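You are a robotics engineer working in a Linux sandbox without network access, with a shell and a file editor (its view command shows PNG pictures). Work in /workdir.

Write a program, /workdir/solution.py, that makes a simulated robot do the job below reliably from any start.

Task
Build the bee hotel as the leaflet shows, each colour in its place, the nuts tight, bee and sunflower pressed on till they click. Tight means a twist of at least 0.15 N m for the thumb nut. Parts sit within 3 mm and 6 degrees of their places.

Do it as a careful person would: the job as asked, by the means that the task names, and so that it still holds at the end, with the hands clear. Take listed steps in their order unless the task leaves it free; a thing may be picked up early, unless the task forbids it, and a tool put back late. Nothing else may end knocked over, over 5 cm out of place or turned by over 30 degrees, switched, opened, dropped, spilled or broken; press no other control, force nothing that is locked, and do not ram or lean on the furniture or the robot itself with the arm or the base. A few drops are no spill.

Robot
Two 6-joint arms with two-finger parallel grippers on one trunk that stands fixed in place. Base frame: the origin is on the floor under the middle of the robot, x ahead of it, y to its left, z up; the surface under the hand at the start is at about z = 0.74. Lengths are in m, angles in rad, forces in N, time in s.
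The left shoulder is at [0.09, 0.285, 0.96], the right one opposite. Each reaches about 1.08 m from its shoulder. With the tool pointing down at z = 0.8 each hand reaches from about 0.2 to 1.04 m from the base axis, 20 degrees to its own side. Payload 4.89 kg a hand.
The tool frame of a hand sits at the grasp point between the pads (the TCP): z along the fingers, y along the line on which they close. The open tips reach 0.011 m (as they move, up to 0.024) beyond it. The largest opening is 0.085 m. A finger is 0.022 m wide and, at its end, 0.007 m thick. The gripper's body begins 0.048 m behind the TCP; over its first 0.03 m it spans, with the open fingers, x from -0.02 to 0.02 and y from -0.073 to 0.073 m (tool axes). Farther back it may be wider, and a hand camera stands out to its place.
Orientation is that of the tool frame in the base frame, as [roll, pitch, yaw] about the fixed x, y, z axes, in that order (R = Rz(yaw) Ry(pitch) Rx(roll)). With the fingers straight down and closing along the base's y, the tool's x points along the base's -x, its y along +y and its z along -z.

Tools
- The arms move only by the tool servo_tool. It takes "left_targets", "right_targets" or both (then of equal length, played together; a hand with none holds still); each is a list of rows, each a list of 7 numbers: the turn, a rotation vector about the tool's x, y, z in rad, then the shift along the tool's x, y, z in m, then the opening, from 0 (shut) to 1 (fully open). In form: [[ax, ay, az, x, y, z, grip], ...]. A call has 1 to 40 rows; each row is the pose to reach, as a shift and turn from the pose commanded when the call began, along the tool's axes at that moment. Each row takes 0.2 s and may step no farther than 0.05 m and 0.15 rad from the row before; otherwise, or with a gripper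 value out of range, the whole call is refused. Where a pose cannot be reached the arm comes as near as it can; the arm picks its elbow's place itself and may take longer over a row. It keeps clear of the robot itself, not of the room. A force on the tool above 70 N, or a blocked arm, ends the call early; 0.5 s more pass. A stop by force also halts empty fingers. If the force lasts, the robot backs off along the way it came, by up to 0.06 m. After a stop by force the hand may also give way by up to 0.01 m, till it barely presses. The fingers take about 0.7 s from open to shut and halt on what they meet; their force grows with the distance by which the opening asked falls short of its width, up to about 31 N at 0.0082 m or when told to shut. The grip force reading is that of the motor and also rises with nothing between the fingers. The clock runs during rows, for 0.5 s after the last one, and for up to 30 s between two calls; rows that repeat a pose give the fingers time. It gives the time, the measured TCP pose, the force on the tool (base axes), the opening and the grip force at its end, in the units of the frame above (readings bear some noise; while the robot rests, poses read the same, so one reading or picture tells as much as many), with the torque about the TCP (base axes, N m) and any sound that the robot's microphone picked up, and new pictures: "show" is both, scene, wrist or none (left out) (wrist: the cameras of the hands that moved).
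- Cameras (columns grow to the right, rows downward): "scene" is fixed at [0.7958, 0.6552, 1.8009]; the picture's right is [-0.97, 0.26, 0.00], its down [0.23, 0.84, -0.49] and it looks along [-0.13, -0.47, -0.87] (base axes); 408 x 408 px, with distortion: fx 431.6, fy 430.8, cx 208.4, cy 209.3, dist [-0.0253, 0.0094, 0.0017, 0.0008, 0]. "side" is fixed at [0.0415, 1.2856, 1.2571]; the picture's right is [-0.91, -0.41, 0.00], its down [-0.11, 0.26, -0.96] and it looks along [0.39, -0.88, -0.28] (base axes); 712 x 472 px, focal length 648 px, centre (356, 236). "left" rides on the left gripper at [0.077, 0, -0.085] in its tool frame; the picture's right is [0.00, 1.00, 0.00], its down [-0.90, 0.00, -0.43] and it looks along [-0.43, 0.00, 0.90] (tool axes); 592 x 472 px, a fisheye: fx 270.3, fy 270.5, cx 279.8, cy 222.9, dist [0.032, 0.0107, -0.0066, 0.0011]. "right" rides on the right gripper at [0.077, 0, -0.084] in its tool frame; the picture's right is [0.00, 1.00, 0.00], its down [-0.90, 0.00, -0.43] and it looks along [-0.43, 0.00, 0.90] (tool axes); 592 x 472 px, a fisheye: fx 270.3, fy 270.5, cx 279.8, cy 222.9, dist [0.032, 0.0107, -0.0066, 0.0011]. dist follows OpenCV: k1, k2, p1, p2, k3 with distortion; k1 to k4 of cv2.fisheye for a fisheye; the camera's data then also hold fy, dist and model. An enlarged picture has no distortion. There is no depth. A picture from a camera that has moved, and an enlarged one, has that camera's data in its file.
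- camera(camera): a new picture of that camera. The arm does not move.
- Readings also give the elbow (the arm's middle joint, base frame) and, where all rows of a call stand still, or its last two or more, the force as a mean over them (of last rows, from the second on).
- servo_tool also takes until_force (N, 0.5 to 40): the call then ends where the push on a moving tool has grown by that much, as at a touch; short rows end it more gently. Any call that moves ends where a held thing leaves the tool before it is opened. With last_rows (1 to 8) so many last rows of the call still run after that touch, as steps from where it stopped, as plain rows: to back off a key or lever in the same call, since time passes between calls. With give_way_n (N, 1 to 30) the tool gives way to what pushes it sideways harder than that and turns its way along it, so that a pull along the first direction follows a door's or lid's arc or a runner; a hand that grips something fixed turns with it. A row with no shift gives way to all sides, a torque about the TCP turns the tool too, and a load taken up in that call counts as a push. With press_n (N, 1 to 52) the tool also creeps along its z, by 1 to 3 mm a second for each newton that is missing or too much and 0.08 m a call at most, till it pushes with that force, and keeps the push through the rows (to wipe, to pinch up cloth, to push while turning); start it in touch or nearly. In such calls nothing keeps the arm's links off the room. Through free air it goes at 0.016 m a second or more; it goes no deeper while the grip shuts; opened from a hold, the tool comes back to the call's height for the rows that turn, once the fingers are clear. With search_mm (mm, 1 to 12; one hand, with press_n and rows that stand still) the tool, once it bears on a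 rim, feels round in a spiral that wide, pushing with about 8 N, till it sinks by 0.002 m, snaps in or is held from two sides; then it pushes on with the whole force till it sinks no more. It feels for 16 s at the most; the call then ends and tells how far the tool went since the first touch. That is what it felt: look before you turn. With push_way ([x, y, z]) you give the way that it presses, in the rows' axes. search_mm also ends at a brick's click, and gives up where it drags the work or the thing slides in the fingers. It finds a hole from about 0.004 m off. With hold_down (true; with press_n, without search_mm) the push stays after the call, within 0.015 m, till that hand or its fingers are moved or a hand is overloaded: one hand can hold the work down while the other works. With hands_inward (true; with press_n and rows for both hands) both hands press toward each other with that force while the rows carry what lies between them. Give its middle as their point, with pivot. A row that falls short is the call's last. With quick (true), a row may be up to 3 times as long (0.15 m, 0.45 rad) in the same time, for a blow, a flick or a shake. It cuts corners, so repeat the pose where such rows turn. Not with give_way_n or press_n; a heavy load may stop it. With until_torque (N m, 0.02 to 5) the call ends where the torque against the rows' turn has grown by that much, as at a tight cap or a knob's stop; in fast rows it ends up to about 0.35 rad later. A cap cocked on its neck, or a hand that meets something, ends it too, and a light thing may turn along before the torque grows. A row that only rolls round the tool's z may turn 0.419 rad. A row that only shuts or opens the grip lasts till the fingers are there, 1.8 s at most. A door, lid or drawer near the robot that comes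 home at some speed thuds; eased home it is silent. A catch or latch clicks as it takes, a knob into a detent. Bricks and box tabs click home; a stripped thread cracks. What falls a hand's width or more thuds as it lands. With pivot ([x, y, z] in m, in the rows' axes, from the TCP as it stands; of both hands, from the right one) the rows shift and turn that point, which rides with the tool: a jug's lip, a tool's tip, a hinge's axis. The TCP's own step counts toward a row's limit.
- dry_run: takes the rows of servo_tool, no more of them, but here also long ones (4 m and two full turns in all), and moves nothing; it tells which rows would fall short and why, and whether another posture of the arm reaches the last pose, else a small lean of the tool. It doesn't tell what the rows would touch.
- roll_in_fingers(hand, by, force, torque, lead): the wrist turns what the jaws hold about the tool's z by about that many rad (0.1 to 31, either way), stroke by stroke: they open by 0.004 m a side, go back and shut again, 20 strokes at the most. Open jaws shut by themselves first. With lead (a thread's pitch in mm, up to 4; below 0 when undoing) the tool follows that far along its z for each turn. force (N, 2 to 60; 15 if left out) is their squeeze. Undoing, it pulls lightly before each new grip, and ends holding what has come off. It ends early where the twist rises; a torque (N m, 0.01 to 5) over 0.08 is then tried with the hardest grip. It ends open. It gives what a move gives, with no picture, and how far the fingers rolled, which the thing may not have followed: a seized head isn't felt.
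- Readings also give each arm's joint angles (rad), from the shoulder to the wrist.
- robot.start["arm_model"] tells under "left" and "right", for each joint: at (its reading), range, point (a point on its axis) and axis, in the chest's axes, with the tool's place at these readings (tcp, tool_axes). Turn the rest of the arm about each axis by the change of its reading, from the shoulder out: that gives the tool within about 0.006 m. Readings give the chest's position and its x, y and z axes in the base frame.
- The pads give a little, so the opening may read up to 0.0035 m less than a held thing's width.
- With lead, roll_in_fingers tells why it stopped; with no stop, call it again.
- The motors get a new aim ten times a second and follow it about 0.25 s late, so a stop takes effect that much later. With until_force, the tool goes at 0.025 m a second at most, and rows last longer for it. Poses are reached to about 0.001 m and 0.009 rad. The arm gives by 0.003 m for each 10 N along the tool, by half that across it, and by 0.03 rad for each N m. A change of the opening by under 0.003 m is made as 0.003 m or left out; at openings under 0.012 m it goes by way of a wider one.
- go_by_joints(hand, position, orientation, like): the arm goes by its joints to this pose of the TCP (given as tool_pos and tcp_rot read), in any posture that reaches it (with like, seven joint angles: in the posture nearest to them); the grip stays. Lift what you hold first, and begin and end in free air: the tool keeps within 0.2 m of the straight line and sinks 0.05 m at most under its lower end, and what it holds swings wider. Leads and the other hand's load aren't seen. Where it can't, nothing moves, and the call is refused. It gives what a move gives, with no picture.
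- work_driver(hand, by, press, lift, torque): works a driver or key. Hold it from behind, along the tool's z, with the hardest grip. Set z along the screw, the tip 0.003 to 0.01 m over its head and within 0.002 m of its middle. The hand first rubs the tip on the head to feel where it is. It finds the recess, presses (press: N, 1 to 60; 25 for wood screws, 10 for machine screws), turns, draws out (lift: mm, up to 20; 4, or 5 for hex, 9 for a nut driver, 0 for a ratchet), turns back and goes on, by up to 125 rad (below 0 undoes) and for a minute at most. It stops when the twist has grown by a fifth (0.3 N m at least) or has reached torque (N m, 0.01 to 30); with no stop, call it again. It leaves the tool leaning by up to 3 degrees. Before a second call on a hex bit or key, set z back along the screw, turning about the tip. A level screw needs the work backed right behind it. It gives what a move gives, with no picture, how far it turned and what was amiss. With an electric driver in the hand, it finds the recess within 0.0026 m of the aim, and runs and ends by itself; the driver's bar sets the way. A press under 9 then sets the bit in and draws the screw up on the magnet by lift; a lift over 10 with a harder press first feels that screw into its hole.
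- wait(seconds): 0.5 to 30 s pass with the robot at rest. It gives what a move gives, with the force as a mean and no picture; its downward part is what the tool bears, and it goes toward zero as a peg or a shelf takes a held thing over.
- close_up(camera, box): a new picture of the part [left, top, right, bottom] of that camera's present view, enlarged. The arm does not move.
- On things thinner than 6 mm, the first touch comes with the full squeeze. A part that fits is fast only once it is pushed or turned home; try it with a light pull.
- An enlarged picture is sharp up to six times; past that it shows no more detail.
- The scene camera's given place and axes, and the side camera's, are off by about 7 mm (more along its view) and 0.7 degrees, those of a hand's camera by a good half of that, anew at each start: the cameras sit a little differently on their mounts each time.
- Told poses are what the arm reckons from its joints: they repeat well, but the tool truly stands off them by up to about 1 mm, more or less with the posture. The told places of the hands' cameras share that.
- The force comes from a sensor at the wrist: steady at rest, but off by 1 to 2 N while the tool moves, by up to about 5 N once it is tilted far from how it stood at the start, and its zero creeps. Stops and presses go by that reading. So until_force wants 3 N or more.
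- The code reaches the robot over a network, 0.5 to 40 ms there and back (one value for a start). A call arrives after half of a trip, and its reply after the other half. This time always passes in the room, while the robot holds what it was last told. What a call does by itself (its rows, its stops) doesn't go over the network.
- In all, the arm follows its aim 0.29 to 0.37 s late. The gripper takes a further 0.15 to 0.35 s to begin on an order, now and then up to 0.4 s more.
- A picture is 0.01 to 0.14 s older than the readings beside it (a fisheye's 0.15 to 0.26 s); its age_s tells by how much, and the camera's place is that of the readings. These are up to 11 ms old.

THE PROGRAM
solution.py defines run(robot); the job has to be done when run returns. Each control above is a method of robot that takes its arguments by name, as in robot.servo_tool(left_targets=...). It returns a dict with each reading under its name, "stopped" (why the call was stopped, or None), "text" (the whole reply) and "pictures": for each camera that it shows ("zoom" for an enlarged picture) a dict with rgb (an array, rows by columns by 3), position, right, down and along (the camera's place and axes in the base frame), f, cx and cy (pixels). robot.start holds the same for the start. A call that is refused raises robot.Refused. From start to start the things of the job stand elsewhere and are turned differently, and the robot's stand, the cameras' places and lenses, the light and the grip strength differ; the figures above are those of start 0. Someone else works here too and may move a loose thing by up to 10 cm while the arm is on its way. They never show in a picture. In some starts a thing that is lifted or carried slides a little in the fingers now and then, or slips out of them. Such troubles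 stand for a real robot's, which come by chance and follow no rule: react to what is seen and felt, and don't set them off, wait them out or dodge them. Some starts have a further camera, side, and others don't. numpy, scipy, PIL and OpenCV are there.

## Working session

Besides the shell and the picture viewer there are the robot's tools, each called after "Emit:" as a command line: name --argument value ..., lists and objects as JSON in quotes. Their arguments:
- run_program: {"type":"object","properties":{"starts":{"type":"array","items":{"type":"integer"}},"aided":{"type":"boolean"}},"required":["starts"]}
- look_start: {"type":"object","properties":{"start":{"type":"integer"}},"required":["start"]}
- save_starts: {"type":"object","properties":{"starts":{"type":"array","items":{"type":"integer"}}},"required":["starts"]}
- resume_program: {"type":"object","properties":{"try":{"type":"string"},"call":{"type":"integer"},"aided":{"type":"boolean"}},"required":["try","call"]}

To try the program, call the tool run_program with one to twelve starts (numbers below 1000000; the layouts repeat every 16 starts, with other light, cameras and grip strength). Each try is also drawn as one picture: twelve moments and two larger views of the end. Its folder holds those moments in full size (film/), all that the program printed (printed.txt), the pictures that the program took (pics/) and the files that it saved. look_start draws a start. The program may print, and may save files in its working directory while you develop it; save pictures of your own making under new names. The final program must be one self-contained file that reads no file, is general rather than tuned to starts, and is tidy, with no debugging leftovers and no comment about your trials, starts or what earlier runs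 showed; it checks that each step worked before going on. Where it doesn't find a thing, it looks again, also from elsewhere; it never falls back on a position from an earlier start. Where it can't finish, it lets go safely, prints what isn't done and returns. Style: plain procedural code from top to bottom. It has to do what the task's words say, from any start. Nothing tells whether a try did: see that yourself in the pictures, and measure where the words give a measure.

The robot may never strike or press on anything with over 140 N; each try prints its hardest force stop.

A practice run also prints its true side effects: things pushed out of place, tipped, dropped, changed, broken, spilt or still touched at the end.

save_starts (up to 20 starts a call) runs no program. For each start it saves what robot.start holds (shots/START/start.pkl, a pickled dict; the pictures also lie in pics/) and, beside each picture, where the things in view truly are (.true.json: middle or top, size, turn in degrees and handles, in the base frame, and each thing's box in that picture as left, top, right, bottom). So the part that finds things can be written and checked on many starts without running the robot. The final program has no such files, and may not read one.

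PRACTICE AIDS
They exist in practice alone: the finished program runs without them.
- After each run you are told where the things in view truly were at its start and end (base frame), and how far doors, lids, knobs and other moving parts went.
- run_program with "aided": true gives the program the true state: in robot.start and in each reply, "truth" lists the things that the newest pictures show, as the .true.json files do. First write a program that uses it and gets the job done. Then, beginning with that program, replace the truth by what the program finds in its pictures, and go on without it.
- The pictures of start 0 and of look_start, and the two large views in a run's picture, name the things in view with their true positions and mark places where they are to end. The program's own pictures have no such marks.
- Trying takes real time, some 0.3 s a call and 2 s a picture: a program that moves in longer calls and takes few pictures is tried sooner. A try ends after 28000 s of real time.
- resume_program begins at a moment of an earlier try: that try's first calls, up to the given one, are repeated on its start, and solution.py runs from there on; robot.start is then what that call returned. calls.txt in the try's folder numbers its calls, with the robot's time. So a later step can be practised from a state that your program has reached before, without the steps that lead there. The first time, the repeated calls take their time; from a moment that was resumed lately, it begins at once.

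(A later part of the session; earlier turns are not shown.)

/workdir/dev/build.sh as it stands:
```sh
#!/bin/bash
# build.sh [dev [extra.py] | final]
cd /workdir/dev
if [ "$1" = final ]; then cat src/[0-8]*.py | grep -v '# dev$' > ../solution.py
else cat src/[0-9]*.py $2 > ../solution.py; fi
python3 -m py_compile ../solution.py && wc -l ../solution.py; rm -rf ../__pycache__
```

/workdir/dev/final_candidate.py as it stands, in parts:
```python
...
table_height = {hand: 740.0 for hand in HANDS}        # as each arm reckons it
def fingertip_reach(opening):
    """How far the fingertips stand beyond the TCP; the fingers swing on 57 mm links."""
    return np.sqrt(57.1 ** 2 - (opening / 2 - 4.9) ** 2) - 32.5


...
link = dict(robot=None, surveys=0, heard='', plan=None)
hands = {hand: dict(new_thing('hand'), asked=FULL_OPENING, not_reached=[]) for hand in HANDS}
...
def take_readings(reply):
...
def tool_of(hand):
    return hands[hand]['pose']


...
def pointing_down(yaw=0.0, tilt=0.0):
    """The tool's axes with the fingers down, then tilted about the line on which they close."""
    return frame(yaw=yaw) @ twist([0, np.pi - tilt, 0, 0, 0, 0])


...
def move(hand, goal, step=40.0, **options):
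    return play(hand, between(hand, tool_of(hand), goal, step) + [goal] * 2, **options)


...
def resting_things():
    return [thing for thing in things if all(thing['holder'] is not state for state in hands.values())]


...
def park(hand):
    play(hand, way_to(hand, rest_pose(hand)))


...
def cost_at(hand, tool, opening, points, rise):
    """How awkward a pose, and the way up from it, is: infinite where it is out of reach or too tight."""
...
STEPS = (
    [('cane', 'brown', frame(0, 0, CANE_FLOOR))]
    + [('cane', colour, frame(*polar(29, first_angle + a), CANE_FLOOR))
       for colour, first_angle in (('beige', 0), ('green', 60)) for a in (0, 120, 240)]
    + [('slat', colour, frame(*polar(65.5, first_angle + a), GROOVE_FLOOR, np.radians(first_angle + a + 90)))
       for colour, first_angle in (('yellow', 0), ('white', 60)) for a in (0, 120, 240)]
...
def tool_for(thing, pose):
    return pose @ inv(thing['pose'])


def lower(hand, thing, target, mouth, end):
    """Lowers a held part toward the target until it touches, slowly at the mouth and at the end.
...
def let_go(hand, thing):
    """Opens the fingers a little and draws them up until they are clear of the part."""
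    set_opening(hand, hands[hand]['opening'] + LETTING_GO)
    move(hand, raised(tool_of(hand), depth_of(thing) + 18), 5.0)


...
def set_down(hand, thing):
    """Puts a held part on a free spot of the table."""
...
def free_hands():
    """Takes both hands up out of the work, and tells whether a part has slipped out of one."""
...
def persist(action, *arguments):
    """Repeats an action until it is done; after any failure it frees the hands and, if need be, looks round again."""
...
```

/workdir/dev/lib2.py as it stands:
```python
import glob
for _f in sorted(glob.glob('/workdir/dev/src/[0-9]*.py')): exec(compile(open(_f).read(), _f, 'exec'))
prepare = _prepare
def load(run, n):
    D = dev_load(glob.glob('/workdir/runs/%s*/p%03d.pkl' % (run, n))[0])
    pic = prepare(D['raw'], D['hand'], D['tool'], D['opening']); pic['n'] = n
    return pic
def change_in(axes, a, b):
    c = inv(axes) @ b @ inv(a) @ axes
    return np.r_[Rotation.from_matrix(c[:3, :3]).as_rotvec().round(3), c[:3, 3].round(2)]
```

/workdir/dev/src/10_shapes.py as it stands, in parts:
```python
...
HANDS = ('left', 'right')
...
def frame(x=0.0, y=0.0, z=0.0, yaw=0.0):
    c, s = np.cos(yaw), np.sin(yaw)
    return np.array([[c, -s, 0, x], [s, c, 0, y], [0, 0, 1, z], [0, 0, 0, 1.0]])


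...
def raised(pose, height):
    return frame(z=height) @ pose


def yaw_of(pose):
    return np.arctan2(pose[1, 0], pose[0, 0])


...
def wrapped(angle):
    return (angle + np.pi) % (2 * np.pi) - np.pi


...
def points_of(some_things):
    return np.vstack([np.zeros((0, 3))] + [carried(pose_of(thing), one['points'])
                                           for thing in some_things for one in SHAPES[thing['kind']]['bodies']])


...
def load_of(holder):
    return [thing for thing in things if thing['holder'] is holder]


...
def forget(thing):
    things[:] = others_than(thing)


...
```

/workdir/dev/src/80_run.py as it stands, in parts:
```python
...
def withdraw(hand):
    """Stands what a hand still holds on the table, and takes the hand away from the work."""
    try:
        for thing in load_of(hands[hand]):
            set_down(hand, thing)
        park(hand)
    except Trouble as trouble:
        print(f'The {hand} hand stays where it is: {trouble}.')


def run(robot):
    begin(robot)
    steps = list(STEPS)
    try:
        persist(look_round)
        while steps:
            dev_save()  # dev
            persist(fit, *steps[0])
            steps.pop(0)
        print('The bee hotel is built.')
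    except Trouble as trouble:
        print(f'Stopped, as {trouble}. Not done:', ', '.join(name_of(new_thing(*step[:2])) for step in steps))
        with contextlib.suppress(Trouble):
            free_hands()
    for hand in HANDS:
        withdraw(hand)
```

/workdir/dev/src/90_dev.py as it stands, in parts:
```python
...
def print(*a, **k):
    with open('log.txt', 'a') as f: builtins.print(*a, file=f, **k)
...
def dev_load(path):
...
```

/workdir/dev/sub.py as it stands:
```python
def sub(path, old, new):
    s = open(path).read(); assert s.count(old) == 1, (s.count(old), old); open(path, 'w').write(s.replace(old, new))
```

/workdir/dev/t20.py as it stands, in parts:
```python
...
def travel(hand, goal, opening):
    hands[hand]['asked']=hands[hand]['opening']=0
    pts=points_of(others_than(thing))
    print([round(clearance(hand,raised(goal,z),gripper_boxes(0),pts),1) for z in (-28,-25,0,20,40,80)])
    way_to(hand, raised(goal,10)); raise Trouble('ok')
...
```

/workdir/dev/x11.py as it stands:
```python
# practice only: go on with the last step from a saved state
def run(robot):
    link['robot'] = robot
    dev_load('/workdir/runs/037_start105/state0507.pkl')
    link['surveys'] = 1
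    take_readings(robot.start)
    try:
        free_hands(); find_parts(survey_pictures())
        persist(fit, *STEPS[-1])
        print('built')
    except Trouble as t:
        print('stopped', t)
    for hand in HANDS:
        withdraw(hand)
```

```bash
cd /workdir; dev/build.sh dev x11.py; for s in "0 1 2 3" "4 5 6 7" ; do python3 dev/t13.py $s & done; wait
```

```text
1993 ../solution.py
4 11s views [6, 6] bro:L+0.30(4) bei:R(1) bei:L+0.30(5) bei:L+0.30(5) gre:R(3) gre:L+0.15(3) gre:R(3) yel:R(4) yel:R(4) yel:R(4) whi:R(4) whi:R(4) whi:R(4) rim:R(3) nut:R(3) nut:L(2) nut:L(9)>R(2) sun:R(2) bee:R(5)
0 17s views [6, 6] bro:L(2) bei:L(1) bei:L(1) bei:R(2) gre:L(3) gre:L(3) gre:L(3) yel:R(4) yel:L(4) yel:L(4) whi:R(4) whi:L(4) whi:R(4) rim:R(3) nut:R(2) nut:L(3) nut:L(2) sun:R(2) bee:R(5)
5 12s views [6, 6] bro:L+0.15(3) bei:R(2) bei:R(1) bei:R(1) gre:R(3) gre:L+0.15(3) gre:R+0.30(5) yel:R(4) yel:R(4) yel:R(4) whi:R(4) whi:R(4) whi:R(4) rim:R(3) nut:R(2) nut:R(2) nut:R(3) sun:R(2) bee:R-0.15(10)
1 13s views [6, 6] bro:L(2) bei:L(2) bei:L(2) bei:L-0.15(3) gre:R(3) gre:L(3) gre:L(3) yel:L(4) yel:R(4) yel:L(4) whi:R(4) whi:R(4) whi:R(4) rim:R(3) nut:R(3) nut:L(2) nut:L+0.30(11)>R(2) sun:R(2) bee:R-0.30(8)
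6 10s views [6, 6] bro:L+0.15(3) bei:L(2) bei:L(2) bei:L(2) gre:R(3) gre:L(3) gre:R(3) yel:R(4) yel:R(4) yel:L(4) whi:R(4) whi:R(4) whi:R(4) rim:R(3) nut:R(3) nut:L(2) nut:R+0.15(10)>R(2) sun:R(2) bee:R(5)
2 9s views [6, 6] bro:L(2) bei:L(1) bei:R-0.15(3) bei:L(2) gre:L(3) gre:L(3) gre:L+0.45(6) yel:L(4) yel:L(4) yel:L(4) whi:R(4) whi:R(4) whi:R(4) rim:R(3) nut:L(2) nut:L(2) nut:L(3) sun:R(2) bee:L(5)
7 12s views [6, 6] bro:R(2) bei:R+0.15(4) bei:R(2) bei:L+0.15(3) gre:R(3) gre:R(3) gre:R+0.30(4) yel:R(4) yel:R(4) yel:R(4) whi:R(4) whi:R(4) whi:R(4) rim:R(3) nut:L(9)>R(3) nut:L(3) nut:L+0.15(10)>R(2) sun:R(2) bee:R(5)
3 9s views [6, 6] bro:L(2) bei:L(1) bei:R(1) bei:L(2) gre:L(3) gre:L(3) gre:L+0.15(4) yel:L(4) yel:L(4) yel:L(4) whi:R(4) whi:R(4) whi:R(4) rim:R(3) nut:R(2) nut:L(2) nut:L(2) sun:R(2) bee:R(5)
```

```bash
cd /workdir; for s in "8 9 10 11" "12 13 14 15" ; do python3 dev/t13.py $s & done; wait
python3 - <<'E'
s=open('/workdir/dev/x11.py').read()
s=s.replace("    try:\n        free_hands()","    global range\n    try:\n        free_hands()").replace("        persist(fit, *STEPS[-1])","        range = lambda *a: builtins.range(7) if a == (20,) else builtins.range(*a)\n        persist(fit, *STEPS[-1])")
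open('/workdir/dev/x11.py','w').write(s)
E
dev/build.sh dev x11.py
```

```text
8 11s views [6, 6] bro:L(2) bei:R(1) bei:L(2) bei:L+0.30(5) gre:L-0.15(5) gre:L(3) gre:L(3) yel:R(5) yel:R(5) yel:L(4) whi:R(4) whi:R(4) whi:R(4) rim:R(3) nut:R(3) nut:L(2) nut:L(3) sun:R(2) bee:R(5)
12 12s views [6, 6] bro:L+0.15(3) bei:L(2) bei:L(1) bei:L(2) gre:R(3) gre:R(3) gre:L(4) yel:R+0.15(6) yel:L(4) yel:L(4) whi:R(4) whi:R(4) whi:R(4) rim:R(3) nut:L(2) nut:R(2) nut:L(9)>R(2) sun:R(2) bee:R(6)
9 12s views [6, 6] bro:R(2) bei:L(2) bei:L(2) bei:L+0.30(4) gre:R(3) gre:R(3) gre:R(3) yel:R(4) yel:R(4) yel:R(4) whi:R(4) whi:R(4) whi:R(4) rim:R(3) nut:R(2) nut:R(3) nut:L(2) sun:R(2) bee:R(5)
13 14s views [6, 6] DRAW bro:L(2) bei:R(2) bei:R(1) bei:L+0.15(3) gre:L(3) gre:L+0.15(5) gre:L+0.15(5) yel:R(4) yel:L(4) yel:L(9)>R(4) whi:R(4) whi:R(4) whi:R(4) rim:R(3) nut:R(3) nut:L(9)>R(2) nut:L+0.30(11)>R(3) sun:R(2) bee:R(5)
10 13s views [6, 6] bro:L(2) bei:L(2) bei:L(2) bei:L(2) gre:L(3) gre:L(3) gre:L(3) yel:L(4) yel:R(4) yel:R(4) whi:R(4) whi:R(4) whi:R(4) rim:R(3) nut:L(3) nut:R+0.15(10)>L(2) nut:L+0.45(13)>R(2) sun:R(2) bee:R+0.30(8)
14 13s views [6, 6] bro:L+0.30(4) bei:R(1) bei:R+0.15(3) bei:L+0.15(4) gre:R+0.15(4) gre:R(3) gre:R+0.45(6) yel:R(4) yel:R(4) yel:L(4) whi:R(4) whi:R(4) whi:R(4) rim:R(3) nut:R(3) nut:L(3) nut:L(9)>R(2) sun:R(3) bee:R(5)
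11 16s views [6, 6] bro:R(2) bei:R(2) bei:L(2) bei:L+0.15(3) gre:R(3) gre:L+0.30(6) gre:L+0.75(15)>R(3) yel:R(4) yel:L(4) yel:R-0.45(8) whi:R(4) whi:R(4) whi:R(4) rim:R(3) nut:R(2) nut:L(9)>R(2) nut:L+0.30(12)>R(2) sun:R(2) bee:L-0.30(8)
15 14s views [6, 6] bro:L+0.30(5) bei:L(2) bei:L(2) bei:L(1) gre:L(3) gre:L(3) gre:L(3) yel:L(4) yel:R(4) yel:R(4) whi:R(4) whi:R(4) whi:R(4) rim:R(3) nut:L(2) nut:L(2) nut:R(3) sun:L(2) bee:R(5)
1995 ../solution.py
```

Emit:
resume_program --try "037_start105" --call 507

```text
start 105: the program ran to its end; ended at 1232 s after 42 calls; force stops 0; side effects: none; picture: runs/039_start105/film.png
truly, at the start (base frame, m): hexagon back board middle [0.725, -0.151, 0.785], turned 115.0 degrees; brown bamboo cane middle [0.454, 0.02, 0.767], turned 77.0 degrees; beige bamboo cane middle [0.726, 0.371, 0.767], turned 167.0 degrees; green bamboo cane middle [0.517, 0.185, 0.767], turned -157.0 degrees; beige bamboo cane middle [0.969, 0.187, 0.767], turned -165.0 degrees; green bamboo cane middle [0.424, 0.231, 0.767], turned 158.0 degrees; beige bamboo cane middle [0.775, 0.396, 0.767], turned -152.0 degrees; green bamboo cane middle [0.53, 0.123, 0.767], turned -119.0 degrees; yellow wall slat middle [0.602, 0.065, 0.781], turned -76.0 degrees; yellow wall slat middle [0.642, 0.075, 0.781], turned -76.0 degrees; yellow wall slat middle [0.683, 0.086, 0.781], turned -76.0 degrees; white wall slat middle [0.577, -0.342, 0.781], turned -97.0 degrees; white wall slat middle [0.618, -0.347, 0.781], turned -97.0 degrees; white wall slat middle [0.66, -0.352, 0.781], turned -97.0 degrees; hexagon rim middle [0.624, -0.54, 0.747], turned -123.0 degrees; thumb nut middle [0.536, -0.162, 0.747], turned 149.0 degrees
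truly, at the end (base frame, m): hexagon back board middle [0.724, -0.151, 0.785], turned 116.0 degrees; brown bamboo cane middle [0.736, -0.145, 0.783], turned 72.0 degrees; beige bamboo cane middle [0.723, -0.119, 0.783], turned 74.0 degrees; green bamboo cane middle [0.749, -0.172, 0.783], turned -174.0 degrees; beige bamboo cane middle [0.765, -0.148, 0.783], turned -151.0 degrees; green bamboo cane middle [0.707, -0.143, 0.783], turned 98.0 degrees; beige bamboo cane middle [0.72, -0.17, 0.783], turned -111.0 degrees; green bamboo cane middle [0.752, -0.121, 0.783], turned 166.0 degrees; yellow wall slat middle [0.708, -0.086, 0.779], turned -155.0 degrees; yellow wall slat middle [0.699, -0.2, 0.779], turned -34.0 degrees; yellow wall slat middle [0.801, -0.15, 0.779], turned 86.0 degrees; white wall slat middle [0.671, -0.141, 0.779], turned -94.0 degrees; white wall slat middle [0.765, -0.204, 0.779], turned 26.0 degrees; white wall slat middle [0.773, -0.091, 0.779], turned 145.0 degrees; hexagon rim middle [0.736, -0.145, 0.819], turned 116.0 degrees; thumb nut middle [0.681, -0.172, 0.828], turned 139.0 degrees
```

```bash
cd /workdir; grep -v "^  find\|(v[0-9]" runs/039_start105/log.txt | cut -c1-220 | head -70
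```

```text
  in hand share 0.86 hits 43 [-0.95  0.03 -0.21] [-0.0009 -0.0277  0.014 ]
  hotel share 0.98 hits 359 [1.82 2.06 0.13] -0.09 [-0.0024  0.0012]
  lowered False [ 0.11 -1.1   9.79] [-0.5  0.8  0.6]
    [call 34] stopped: stopped in row 9 (right hand): touch
  lowered True [-0.07  0.26  0.59] [-0.3  1.6  1.8]
  turn angle 0.9
    [call 36] heard: snap
  fitted share 0.92 hits 61 [ 1.04 -0.2   0.19] [0.92 0.92]
  turn angle 0.9
built
```

View /workdir/runs/039_start105/film.png

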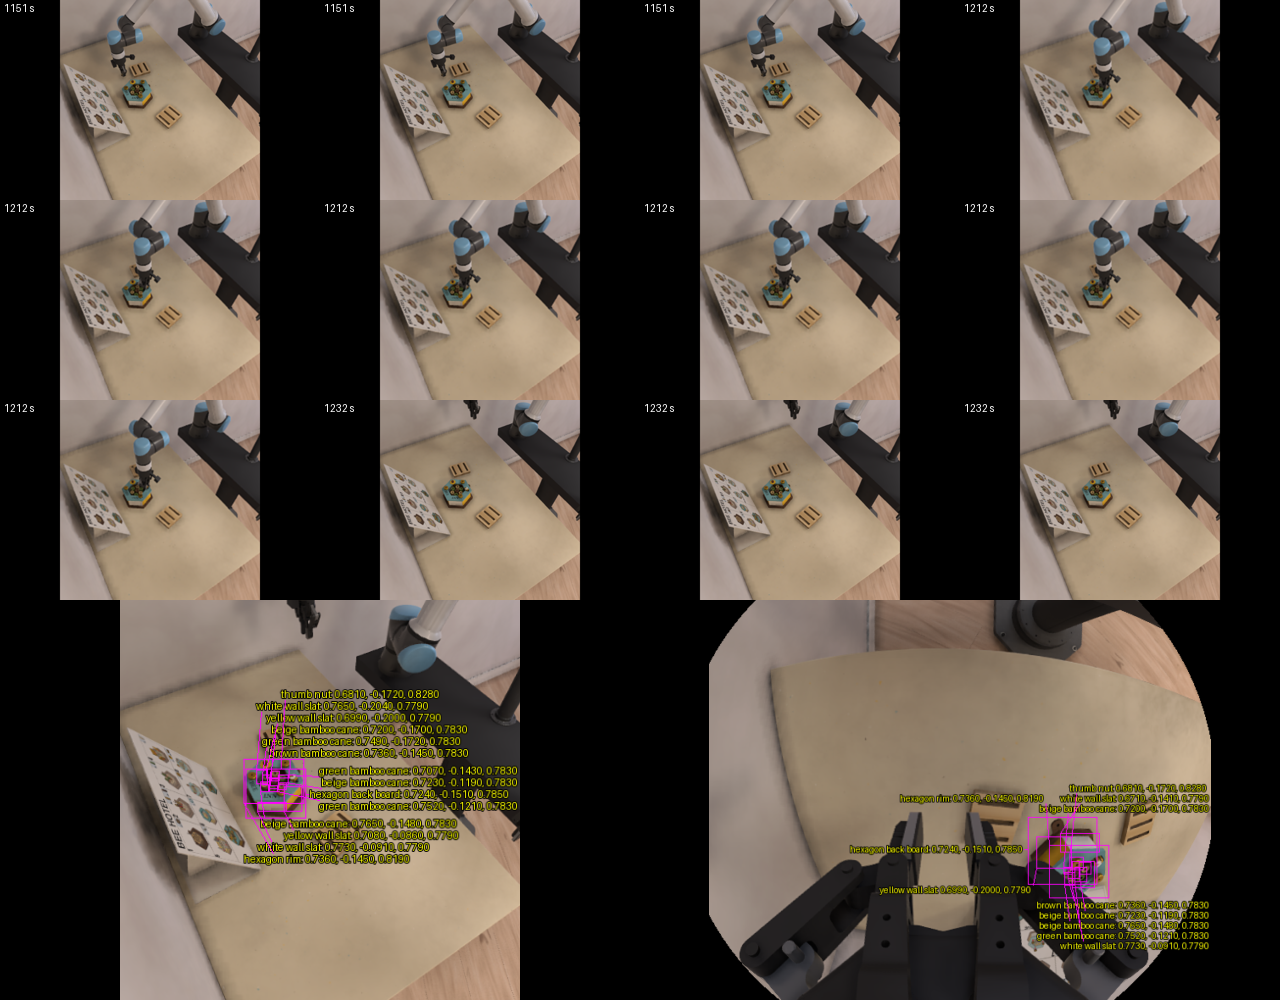

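```bash
cd /workdir; sed -n 500,512p runs/037_start105/calls.txt | cut -c1-250; echo; head -8 runs/038_start105/calls.txt | cut -c1-250; sed -n 505,514p runs/038_start105/calls.txt | cut -c1-250; echo; head -3 runs/039_start105/calls.txt | cut -c1-250; sed -n 505,514p runs/039_start105/calls.txt | cut -c1-250; head -5 runs/038_start105/log.txt; cat runs/039_start105/printed.txt
```

```text
500 1141.3 s servo_tool
501 1141.3 s close_up
502 1145.0 s servo_tool
503 1145.0 s close_up
504 1147.6 s servo_tool
505 1149.0 s servo_tool
506 1151.0 s servo_tool
507 1152.5 s servo_tool
508 1153.7 s servo_tool
509 1154.7 s servo_tool
510 1155.9 s servo_tool
511 1157.2 s servo_tool
512 1160.4 s servo_tool

1 2.6 s servo_tool
2 5.3 s servo_tool
3 5.3 s camera
4 8.4 s servo_tool
5 8.4 s camera
6 11.6 s servo_tool
7 11.6 s camera
8 15.1 s servo_tool
505 1149.0 s servo_tool
506 1151.0 s servo_tool
507 1152.5 s servo_tool
508 1153.7 s servo_tool
509 1154.7 s servo_tool
510 1155.9 s servo_tool
511 1157.2 s servo_tool
512 1160.4 s servo_tool
513 1165.2 s servo_tool
514 1165.3 s camera

1 2.6 s servo_tool
2 5.3 s servo_tool
3 5.3 s camera
505 1149.0 s servo_tool
506 1151.0 s servo_tool
507 1155.3 s servo_tool
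508 1156.5 s servo_tool
509 1157.5 s servo_tool
510 1158.9 s servo_tool
511 1162.6 s servo_tool
512 1167.4 s servo_tool
513 1167.5 s camera
514 1170.6 s servo_tool
  find board 0.42 [ 735. -147.] 116.0
  find yellow rack 0.89 [640.  78.] -75.0
  find white rack 0.93 [ 619. -348.] -95.0
  stray bee [ 734. -188.  792.] 0.02
  stray bee [ 896. -371.  768.] 0.01
```

```bash
cd /workdir; grep -n -B12 -A3 "state at call 507" runs/037_start105/log.txt | cut -c1-220
```

```text
375-    [call 496] heard: snap
376-  fitted share 0.95 hits 57 [-0.68  0.09  0.02] [0.95 0.95]
377-      (v129 call 499)
378-  [state at call 499]
379-pick bee right 0.0 4.6 True [ 742. -346.]
380-  shares [0.95 0.95 0.54]  locate bee score 0.97 share 0.95 hits 76 [-0.27  0.29  0.13] -2.4
381-      (v130 call 501)
382-  shares [0.89 0.88 0.54]  locate bee score 0.86 share 0.89 hits 71 [-0.12  0.14 -0.02] 0.2
383-      (v131 call 503)
384-  shut 18.7 30.8 [0.6 0.4 2.2] [ 0.19 -0.03  0.15]
385-    [call 507] stopped: stopped in row 5 (right hand): the held thing left the tool; the commanded pose is now the measured one
386-Trouble: the right hand was held up on its way: stopped in row 5 (right hand): the held thing left the tool; the commanded pose is now the measured one.
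387:  [state at call 507]
388-  find board 0.42 [ 735. -143.] 116.0
389-  find yellow rack 0.88 [640.  78.] -75.0
390-  find white rack 0.93 [ 619. -348.] -95.0
```

Emit:
resume_program --try "037_start105" --call 512

```text
start 105: the program ran to its end; ended at 1219 s after 29 calls; force stops 0; side effects: none; picture: runs/040_start105/film.png
truly, at the start (base frame, m): hexagon back board middle [0.725, -0.151, 0.785], turned 115.0 degrees; brown bamboo cane middle [0.454, 0.02, 0.767], turned 77.0 degrees; beige bamboo cane middle [0.726, 0.371, 0.767], turned 167.0 degrees; green bamboo cane middle [0.517, 0.185, 0.767], turned -157.0 degrees; beige bamboo cane middle [0.969, 0.187, 0.767], turned -165.0 degrees; green bamboo cane middle [0.424, 0.231, 0.767], turned 158.0 degrees; beige bamboo cane middle [0.775, 0.396, 0.767], turned -152.0 degrees; green bamboo cane middle [0.53, 0.123, 0.767], turned -119.0 degrees; yellow wall slat middle [0.602, 0.065, 0.781], turned -76.0 degrees; yellow wall slat middle [0.642, 0.075, 0.781], turned -76.0 degrees; yellow wall slat middle [0.683, 0.086, 0.781], turned -76.0 degrees; white wall slat middle [0.577, -0.342, 0.781], turned -97.0 degrees; white wall slat middle [0.618, -0.347, 0.781], turned -97.0 degrees; white wall slat middle [0.66, -0.352, 0.781], turned -97.0 degrees; hexagon rim middle [0.624, -0.54, 0.747], turned -123.0 degrees; thumb nut middle [0.536, -0.162, 0.747], turned 149.0 degrees
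truly, at the end (base frame, m): hexagon back board middle [0.724, -0.151, 0.785], turned 116.0 degrees; brown bamboo cane middle [0.736, -0.145, 0.783], turned 72.0 degrees; beige bamboo cane middle [0.723, -0.119, 0.783], turned 74.0 degrees; green bamboo cane middle [0.749, -0.172, 0.783], turned -174.0 degrees; beige bamboo cane middle [0.765, -0.148, 0.783], turned -151.0 degrees; green bamboo cane middle [0.707, -0.143, 0.783], turned 98.0 degrees; beige bamboo cane middle [0.72, -0.17, 0.783], turned -111.0 degrees; green bamboo cane middle [0.752, -0.121, 0.783], turned 166.0 degrees; yellow wall slat middle [0.707, -0.087, 0.779], turned -155.0 degrees; yellow wall slat middle [0.699, -0.2, 0.779], turned -34.0 degrees; yellow wall slat middle [0.801, -0.15, 0.779], turned 86.0 degrees; white wall slat middle [0.671, -0.141, 0.779], turned -94.0 degrees; white wall slat middle [0.765, -0.204, 0.779], turned 26.0 degrees; white wall slat middle [0.773, -0.091, 0.779], turned 146.0 degrees; hexagon rim middle [0.736, -0.145, 0.819], turned 116.0 degrees; thumb nut middle [0.681, -0.172, 0.828], turned 139.0 degrees
```

```bash
cd /workdir; cat runs/040_start105/log.txt | cut -c1-220; cat runs/040_start105/printed.txt; sed -n 503,545p runs/040_start105/calls.txt | tr '\n' ';'
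```

```text
    [call 24] heard: thud
    [call 24] stopped: stopped in row 10 (right hand): the held thing left the tool; the commanded pose is now the measured one
stopped the right hand was held up on its way: stopped in row 10 (right hand): the held thing left the tool; the commanded pose is now the measured one
set down bee [ 556. -100.  740.]
  in hand share 0.00 hits 0 [-5.6 -0.7 -4.9] [-0.      0.0446 -0.0893]
  in hand share 0.00 hits 0 [-2.8  0.7 -2.8] [-0.      0.     -0.0893]
  in hand share 0.00 hits 0 [-1.4 -1.4 -7. ] [-0.      0.4909  0.    ]
      (v010 call 27)
  lowered False [0.47 0.77 4.08] [-0.4  1.1  0.2]
    [call 29] stopped: stopped in row 5 (right hand): touch
  lowered True [-0.18  0.15 -2.12] [-0.7  1.2  0.6]
The right hand stays where it is: the bee slipped out.
503 1145.0 s close_up;504 1147.6 s servo_tool;505 1149.0 s servo_tool;506 1151.0 s servo_tool;507 1155.3 s servo_tool;508 1156.5 s servo_tool;509 1157.5 s servo_tool;510 1158.5 s servo_tool;511 1159.8 s servo_tool;512 1163.0 s servo_tool;513 1164.2 s servo_tool;514 1165.3 s servo_tool;515 1166.5 s servo_tool;516 1170.5 s servo_tool;517 1175.2 s servo_tool;518 1175.2 s camera;519 1178.3 s servo_tool;520 1178.4 s camera;521 1181.5 s servo_tool;522 1181.5 s camera;523 1185.2 s servo_tool;524 1185.2 s camera;525 1188.3 s servo_tool;526 1188.4 s camera;527 1191.5 s servo_tool;528 1191.5 s camera;529 1193.6 s servo_tool;530 1197.0 s servo_tool;531 1197.1 s camera;532 1200.2 s servo_tool;533 1200.2 s camera;534 1203.3 s servo_tool;535 1203.4 s camera;536 1205.8 s servo_tool;537 1207.2 s servo_tool;538 1212.3 s servo_tool;539 1212.3 s close_up;540 1216.8 s servo_tool;541 1218.6 s servo_tool;
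```

```bash
cd /workdir; python3 - <<'E'
import sys; sys.path.insert(0,'/workdir/dev')
from sub import sub
sub('/workdir/dev/src/80_run.py', """    try:
        for thing in load_of(hands[hand]):
            set_down(hand, thing)
        park(hand)
""", """    with contextlib.suppress(Trouble):
        for thing in load_of(hands[hand]):
            set_down(hand, thing)
    try:
        park(hand)
""")
E
cat > dev/x12.py <<'E'
# practice only: push the bee against the side of the leaflet's stand, then let the program recover it
def run(robot):
    global range
    link['robot'] = robot
    dev_load('/workdir/runs/037_start105/state0507.pkl')
    link['surveys'] = 1
    take_readings(robot.start)
    hand = 'right'
    for h in HANDS: hands[h]['not_reached'] = []
    bee = load_of(hands[hand])[0]
    pts = points_of(resting_things())
    spots = [frame(913, -425, table_height[hand], np.radians(a)) for a in range(170, 260, 10)]
    spot = min(spots, key=lambda s: cost_at(hand, tool_for(bee, s), 25, pts, 100) + abs(wrapped(yaw_of(s) - np.radians(200))))
    print('spot', spot.round(2), cost_at(hand, tool_for(bee, spot), 25, pts, 100))
    travel(hand, tool_for(bee, raised(spot, 70)))
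    lower(hand, bee, spot, 0, -3)
    bee.update(holder=None, pose=spot); let_go(hand, bee)
    tool = frame(913, -425 - 34, table_height[hand] + 7.5) @ pointing_down(-np.pi / 2, 0.3) @ frame(0, 0, -fingertip_reach(0))
    if tool[1, 2] < 0: tool = frame(913, -425 - 34, table_height[hand] + 7.5) @ pointing_down(-np.pi / 2, -0.3) @ frame(0, 0, -fingertip_reach(0))
    print(tool.round(2))
    travel(hand, raised(tool, 25), 0.0)
    move(hand, tool, 3.0, until_force=5)
    move(hand, frame(0, 78) @ tool, 3.0, until_force=3)
    print('pushed to', tool_of(hand)[:3, 3].round(1))
    move(hand, frame(0, -30, 10) @ tool_of(hand), 5.0)
    forget(bee)
    range = lambda *a: builtins.range(8) if a == (20,) else builtins.range(*a)
    try:
        persist(fit, *STEPS[-1])
        print('built')
    except Trouble as t:
        print('stopped', t)
    for hand in HANDS:
        withdraw(hand)
E
dev/build.sh dev x12.py
```

```text
2014 ../solution.py
```

Emit:
resume_program --try "037_start105" --call 506

```text
start 105: the program ran to its end; ended at 1314 s after 68 calls; force stops 0; side effects: none; picture: runs/041_start105/film.png
truly, at the start (base frame, m): hexagon back board middle [0.725, -0.151, 0.785], turned 115.0 degrees; brown bamboo cane middle [0.454, 0.02, 0.767], turned 77.0 degrees; beige bamboo cane middle [0.726, 0.371, 0.767], turned 167.0 degrees; green bamboo cane middle [0.517, 0.185, 0.767], turned -157.0 degrees; beige bamboo cane middle [0.969, 0.187, 0.767], turned -165.0 degrees; green bamboo cane middle [0.424, 0.231, 0.767], turned 158.0 degrees; beige bamboo cane middle [0.775, 0.396, 0.767], turned -152.0 degrees; green bamboo cane middle [0.53, 0.123, 0.767], turned -119.0 degrees; yellow wall slat middle [0.602, 0.065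, 0.781], turned -76.0 degrees; yellow wall slat middle [0.642, 0.075, 0.781], turned -76.0 degrees; yellow wall slat middle [0.683, 0.086, 0.781], turned -76.0 degrees; white wall slat middle [0.577, -0.342, 0.781], turned -97.0 degrees; white wall slat middle [0.618, -0.347, 0.781], turned -97.0 degrees; white wall slat middle [0.66, -0.352, 0.781], turned -97.0 degrees; hexagon rim middle [0.624, -0.54, 0.747], turned -123.0 degrees; thumb nut middle [0.536, -0.162, 0.747], turned 149.0 degrees
truly, at the end (base frame, m): hexagon back board middle [0.725, -0.151, 0.785], turned 116.0 degrees; brown bamboo cane middle [0.736, -0.145, 0.783], turned 72.0 degrees; beige bamboo cane middle [0.723, -0.119, 0.783], turned 74.0 degrees; green bamboo cane middle [0.749, -0.172, 0.783], turned -174.0 degrees; beige bamboo cane middle [0.765, -0.148, 0.783], turned -151.0 degrees; green bamboo cane middle [0.707, -0.143, 0.783], turned 98.0 degrees; beige bamboo cane middle [0.72, -0.17, 0.783], turned -111.0 degrees; green bamboo cane middle [0.752, -0.121, 0.783], turned 166.0 degrees; yellow wall slat middle [0.708, -0.086, 0.779], turned -155.0 degrees; yellow wall slat middle [0.7, -0.2, 0.779], turned -34.0 degrees; yellow wall slat middle [0.801, -0.15, 0.779], turned 86.0 degrees; white wall slat middle [0.671, -0.141, 0.779], turned -94.0 degrees; white wall slat middle [0.765, -0.204, 0.779], turned 26.0 degrees; white wall slat middle [0.773, -0.091, 0.779], turned 146.0 degrees; hexagon rim middle [0.736, -0.145, 0.819], turned 116.0 degrees; thumb nut middle [0.681, -0.172, 0.828], turned 139.0 degrees
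```

```bash
cd /workdir; grep -v "(v[0-9]" runs/041_start105/log.txt | cut -c1-220; ls runs/041_start105/x*.jpg
```

```text
spot [[  -0.87    0.5     0.    913.  ]
 [  -0.5    -0.87    0.   -425.  ]
 [   0.      0.      1.    739.71]
 [   0.      0.      0.      1.  ]] 0.5840160307311678
  lowered False [ 0.35 -0.28  4.08] [0.6 1.3 1.1]
  lowered False [ 0.19 -0.15 -0.62] [0.5 0.9 3.7]
[[  -0.      1.     -0.    913.  ]
 [   0.96    0.      0.3  -466.21]
 [   0.3     0.     -0.96  770.51]
 [   0.      0.      0.      1.  ]]
    [call 8] stopped: stopped in row 18 (right hand): touch
pushed to [ 912.7 -417.9  770.8]
Trouble: no bee is to be seen.
  [state at call 9]
  find board 0.43 [ 735. -147.] 116.0
  find yellow rack 0.88 [640.  78.] -75.0
  find white rack 0.93 [ 619. -348.] -98.0
  stray bee [ 905. -386.  748.] 0.06
  stray bee [ 869. -350.  820.] 0.04
  stray bee [ 734. -188.  792.] 0.02
  shares [0.92 0.52 0.52 0.56 0.92 0.52 0.52 0.57 0.56 0.57 0.55 0.52 0.56 0.34 0.31 0.92 0.56 0.34 0.31 0.92 0.29 0.14 0.17 0.27 0.57 0.24 0.34 0.47 0.57 0.24 0.36 0.47 0.92 0.54 0.53 0.45]
  examine bee share 0.92 hits 369 middle [ 913.1 -390.2    7.1] lean 0.01 up in part [-0.01  0.    1.  ] (x017 call 48)
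pick bee right 0.15 7.3 True [ 913. -390.]
  shares [0.9  0.9  0.48]  locate bee score 0.97 share 0.90 hits 72 [-0.13 -0.23  0.13] 0.0
  shares [0.85 0.86 0.49]  locate bee score 0.89 share 0.86 hits 69 [ 0.27  0.06 -0.  ] -0.5
  shut 18.7 30.6 [0.4 1.  0.6] [0.2  0.22 0.08]
  in hand share 0.94 hits 47 [-0.14  0.04  0.43] [ 0.0002  0.007  -0.0046]
  hotel share 0.95 hits 440 [1.99 2.19 0.04] -0.15 [-0.0025  0.0006]
  lowered False [-0.64 -0.37  9.78] [0.3 0.5 1. ]
    [call 60] stopped: stopped in row 9 (right hand): touch
  lowered True [ 0.01 -0.1   0.48] [0.4 0.5 1.5]
  turn angle -0.3
    [call 62] heard: snap
  fitted share 0.91 hits 60 [ 1.36 -0.1   0.3 ] [0.91 0.91]
  turn angle -0.3
built
runs/041_start105/x017.jpg
```

```bash
cd /workdir; sed -i 's/move(hand, frame(0, 78) @ tool, 3.0, until_force=3)/move(hand, frame(0, 74) @ tool, 3.0, until_force=9)/' dev/x12.py; dev/build.sh dev x12.py
```

```text
2014 ../solution.py
```

Emit:
resume_program --try "037_start105" --call 506

```text
start 105: the program ran to its end; ended at 1468 s after 110 calls; force stops 0; side effects: none; picture: runs/042_start105/film.png
truly, at the start (base frame, m): hexagon back board middle [0.725, -0.151, 0.785], turned 115.0 degrees; brown bamboo cane middle [0.454, 0.02, 0.767], turned 77.0 degrees; beige bamboo cane middle [0.726, 0.371, 0.767], turned 167.0 degrees; green bamboo cane middle [0.517, 0.185, 0.767], turned -157.0 degrees; beige bamboo cane middle [0.969, 0.187, 0.767], turned -165.0 degrees; green bamboo cane middle [0.424, 0.231, 0.767], turned 158.0 degrees; beige bamboo cane middle [0.775, 0.396, 0.767], turned -152.0 degrees; green bamboo cane middle [0.53, 0.123, 0.767], turned -119.0 degrees; yellow wall slat middle [0.602, 0.065, 0.781],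 turned -76.0 degrees; yellow wall slat middle [0.642, 0.075, 0.781], turned -76.0 degrees; yellow wall slat middle [0.683, 0.086, 0.781], turned -76.0 degrees; white wall slat middle [0.577, -0.342, 0.781], turned -97.0 degrees; white wall slat middle [0.618, -0.347, 0.781], turned -97.0 degrees; white wall slat middle [0.66, -0.352, 0.781], turned -97.0 degrees; hexagon rim middle [0.624, -0.54, 0.747], turned -123.0 degrees; thumb nut middle [0.536, -0.162, 0.747], turned 149.0 degrees
truly, at the end (base frame, m): hexagon back board middle [0.724, -0.151, 0.785], turned 116.0 degrees; brown bamboo cane middle [0.736, -0.145, 0.783], turned 72.0 degrees; beige bamboo cane middle [0.723, -0.119, 0.783], turned 74.0 degrees; green bamboo cane middle [0.749, -0.172, 0.783], turned -174.0 degrees; beige bamboo cane middle [0.765, -0.148, 0.783], turned -151.0 degrees; green bamboo cane middle [0.707, -0.143, 0.783], turned 98.0 degrees; beige bamboo cane middle [0.719, -0.17, 0.783], turned -111.0 degrees; green bamboo cane middle [0.752, -0.121, 0.783], turned 166.0 degrees; yellow wall slat middle [0.707, -0.086, 0.779], turned -155.0 degrees; yellow wall slat middle [0.699, -0.199, 0.779], turned -34.0 degrees; yellow wall slat middle [0.801, -0.15, 0.779], turned 86.0 degrees; white wall slat middle [0.671, -0.141, 0.779], turned -94.0 degrees; white wall slat middle [0.765, -0.204, 0.779], turned 26.0 degrees; white wall slat middle [0.773, -0.091, 0.779], turned 145.0 degrees; hexagon rim middle [0.736, -0.145, 0.819], turned 116.0 degrees; thumb nut middle [0.681, -0.172, 0.828], turned 139.0 degrees
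```

```bash
cd /workdir; grep -v "(v[0-9]" runs/042_start105/log.txt | cut -c1-220 | tail -n +11; ls runs/042_start105/x*.jpg; python3 - <<'E'
import cv2,glob,numpy as np
ims=[cv2.imread(f) for f in sorted(glob.glob('/workdir/runs/042_start105/x*.jpg'))]
w=max(i.shape[1] for i in ims)
cv2.imwrite('/workdir/pics/t21.png',cv2.resize(np.vstack([np.pad(i,((0,0),(0,w-i.shape[1]),(0,0))) for i in ims]),None,fx=.6,fy=.6))
E
```

```text
 [   0.      0.      0.      1.  ]]
pushed to [ 912.7 -392.3  771.3]
Trouble: no bee is to be seen.
  [state at call 9]
  find board 0.43 [ 735. -147.] 116.0
  find yellow rack 0.88 [640.  78.] -75.0
  find white rack 0.93 [ 619. -348.] -98.0
  stray bee [ 734. -188.  792.] 0.02
  stray bee [ 905. -374.  748.] 0.01
  stray bee [ 869. -395.  820.] 0.01
  hotel share 0.94 hits 1045 [ 1.5   2.01 -0.33] -0.06 [-0.0003  0.    ]
  shares [0. 0. 0. 0. 0. 0. 0. 0. 0. 0. 0. 0. 0. 0. 0. 0. 0. 0. 0. 0. 0. 0. 0. 0. 0. 0. 0. 0. 0. 0. 0. 0. 0. 0. 0. 0. 0. 0. 0. 0. 0. 0. 0. 0. 0. 0. 0. 0. 0. 0. 0. 0. 0. 0. 0. 0. 0. 0. 0. 0. 0. 0. 0. 0. 0. 0.
 0. 0. 0. 0. 0. 0.]
  examine bee share 0.00 hits 0 middle [ 773.4 -168.7   29.5] lean 0.24 up in part [-0.22  0.08  0.97] (x018 call 49)
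  shares [0.53 0.52 0.51 0.91 0.48 0.65 0.91 0.47 0.3  0.11 0.24 0.38 0.31 0.5  0.53 0.91 0.36 0.18 0.09 0.3  0.31 0.5  0.53 0.91 0.26 0.16 0.15 0.23 0.26 0.16 0.15 0.23 0.52 0.49 0.91 0.51]
  examine bee share 0.91 hits 304 middle [ 912.9 -367.1    7. ] lean 0.02 up in part [-0.02  0.    1.  ] (x023 call 60)
drag bee right [ 18. -30.   0.] 9.2 [[-0.26, -0.97, 0.04, 909.63], [-0.96, 0.26, 0.14, -379.17], [-0.15, 0.0, -0.99, 776.47]]
    [call 62] stopped: stopped in row 14 (right hand): touch
  shares [0.54 0.52 0.47 0.93 0.54 0.53 0.5  0.93 0.43 0.54 0.93 0.44 0.38 0.54 0.5  0.44 0.38 0.54 0.5  0.42 0.39 0.32 0.28 0.35 0.41 0.35 0.34 0.5  0.41 0.35 0.34 0.5  0.55 0.52 0.51 0.94]
  examine bee share 0.94 hits 317 middle [ 913.7 -368.7    6.7] lean 0.04 up in part [-0.03 -0.01  1.  ] (x028 call 75)
drag bee right [ 18. -30.   0.] 8.7 [[-0.49, -0.87, 0.07, 907.46], [-0.86, 0.5, 0.13, -379.57], [-0.15, 0.0, -0.99, 776.24]]
    [call 77] stopped: stopped in row 15 (right hand): touch
  shares [0.89 0.3  0.34 0.53 0.89 0.3  0.34 0.53 0.46 0.28 0.25 0.31 0.33 0.51 0.49 0.58 0.33 0.51 0.49 0.58 0.49 0.31 0.24 0.43 0.61 0.51 0.47 0.57 0.61 0.51 0.47 0.58 0.45 0.31 0.31 0.5 ]
  examine bee share 0.89 hits 352 middle [ 931.2 -398.8    6.7] lean 0.02 up in part [-0.02  0.01  1.  ] (x033 call 90)
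pick bee right 0.3 8.7 True [ 931. -399.]
  shares [0.81 0.81 0.45]  locate bee score 0.96 share 0.81 hits 65 [-0.27 -0.15  0.55] 0.7
  shares [0.89 0.89 0.41]  locate bee score 0.87 share 0.89 hits 71 [ 0.08 -0.11 -0.02] -0.3
  shut 18.7 30.7 [0.5 1.1 1.8] [ 0.01 -0.23  0.31]
  in hand share 0.89 hits 48 [-0.22  0.03  0.52] [-0.0004 -0.0019  0.0111]
  hotel share 0.98 hits 497 [0.53 0.28 0.34] -0.1 [-0.0027  0.0005]
  lowered False [ 0.56 -0.07  9.66] [0.9 0.6 0.6]
    [call 102] stopped: stopped in row 9 (right hand): touch
  lowered True [-0.12 -0.05  0.5 ] [0.8 0.5 2.1]
  turn angle -0.1
    [call 104] heard: snap
  fitted share 0.62 hits 40 [ 0.6   0.07 -0.97] [0.62 0.62]
  turn angle 0.3
built
runs/042_start105/x018.jpg
runs/042_start105/x023.jpg
runs/042_start105/x028.jpg
runs/042_start105/x033.jpg
```

View /workdir/pics/t21.png

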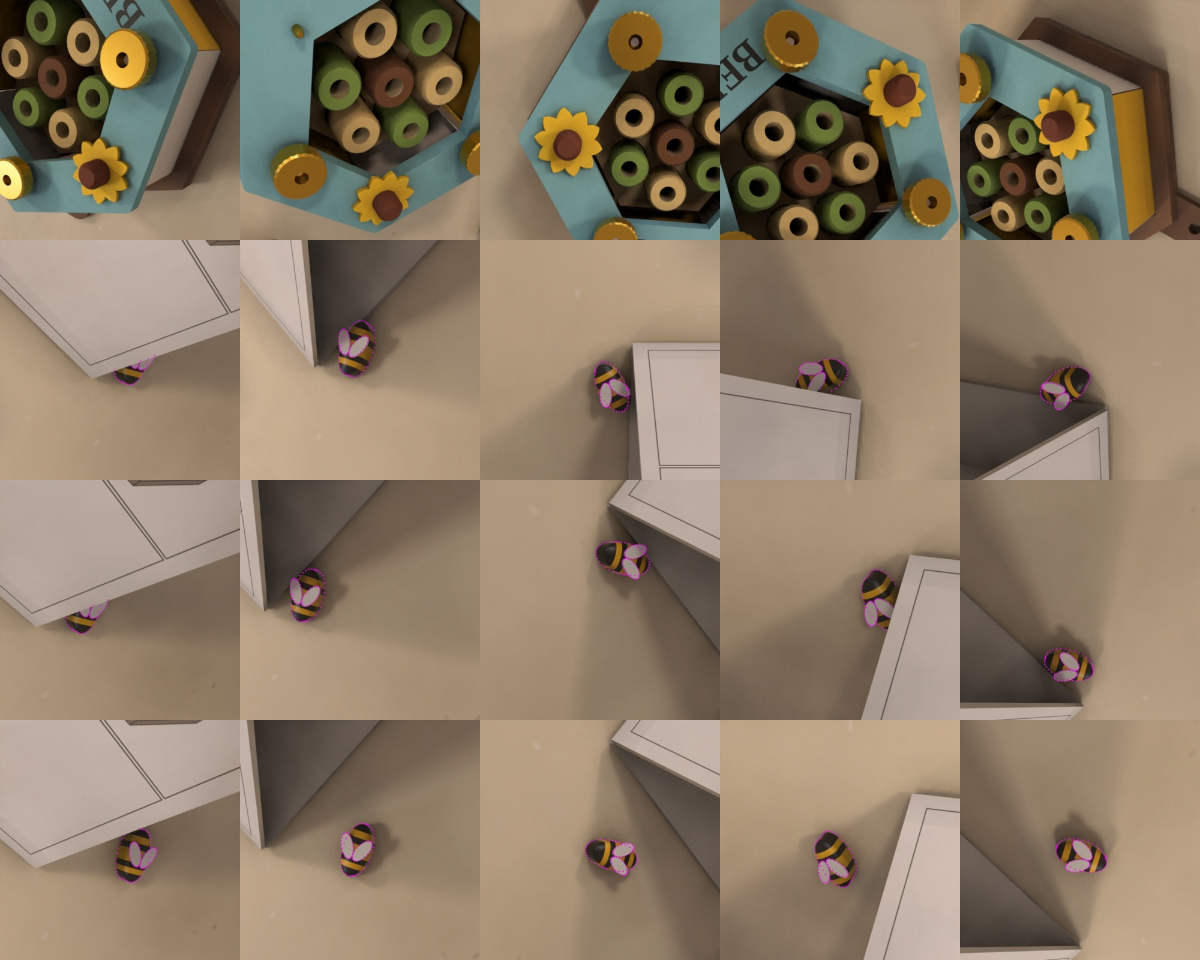

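```bash
cd /workdir; dev/build.sh dev; df -h /workdir | tail -1
```

```text
1980 ../solution.py
/dev/vda        252G   52G   30G  64% /
```

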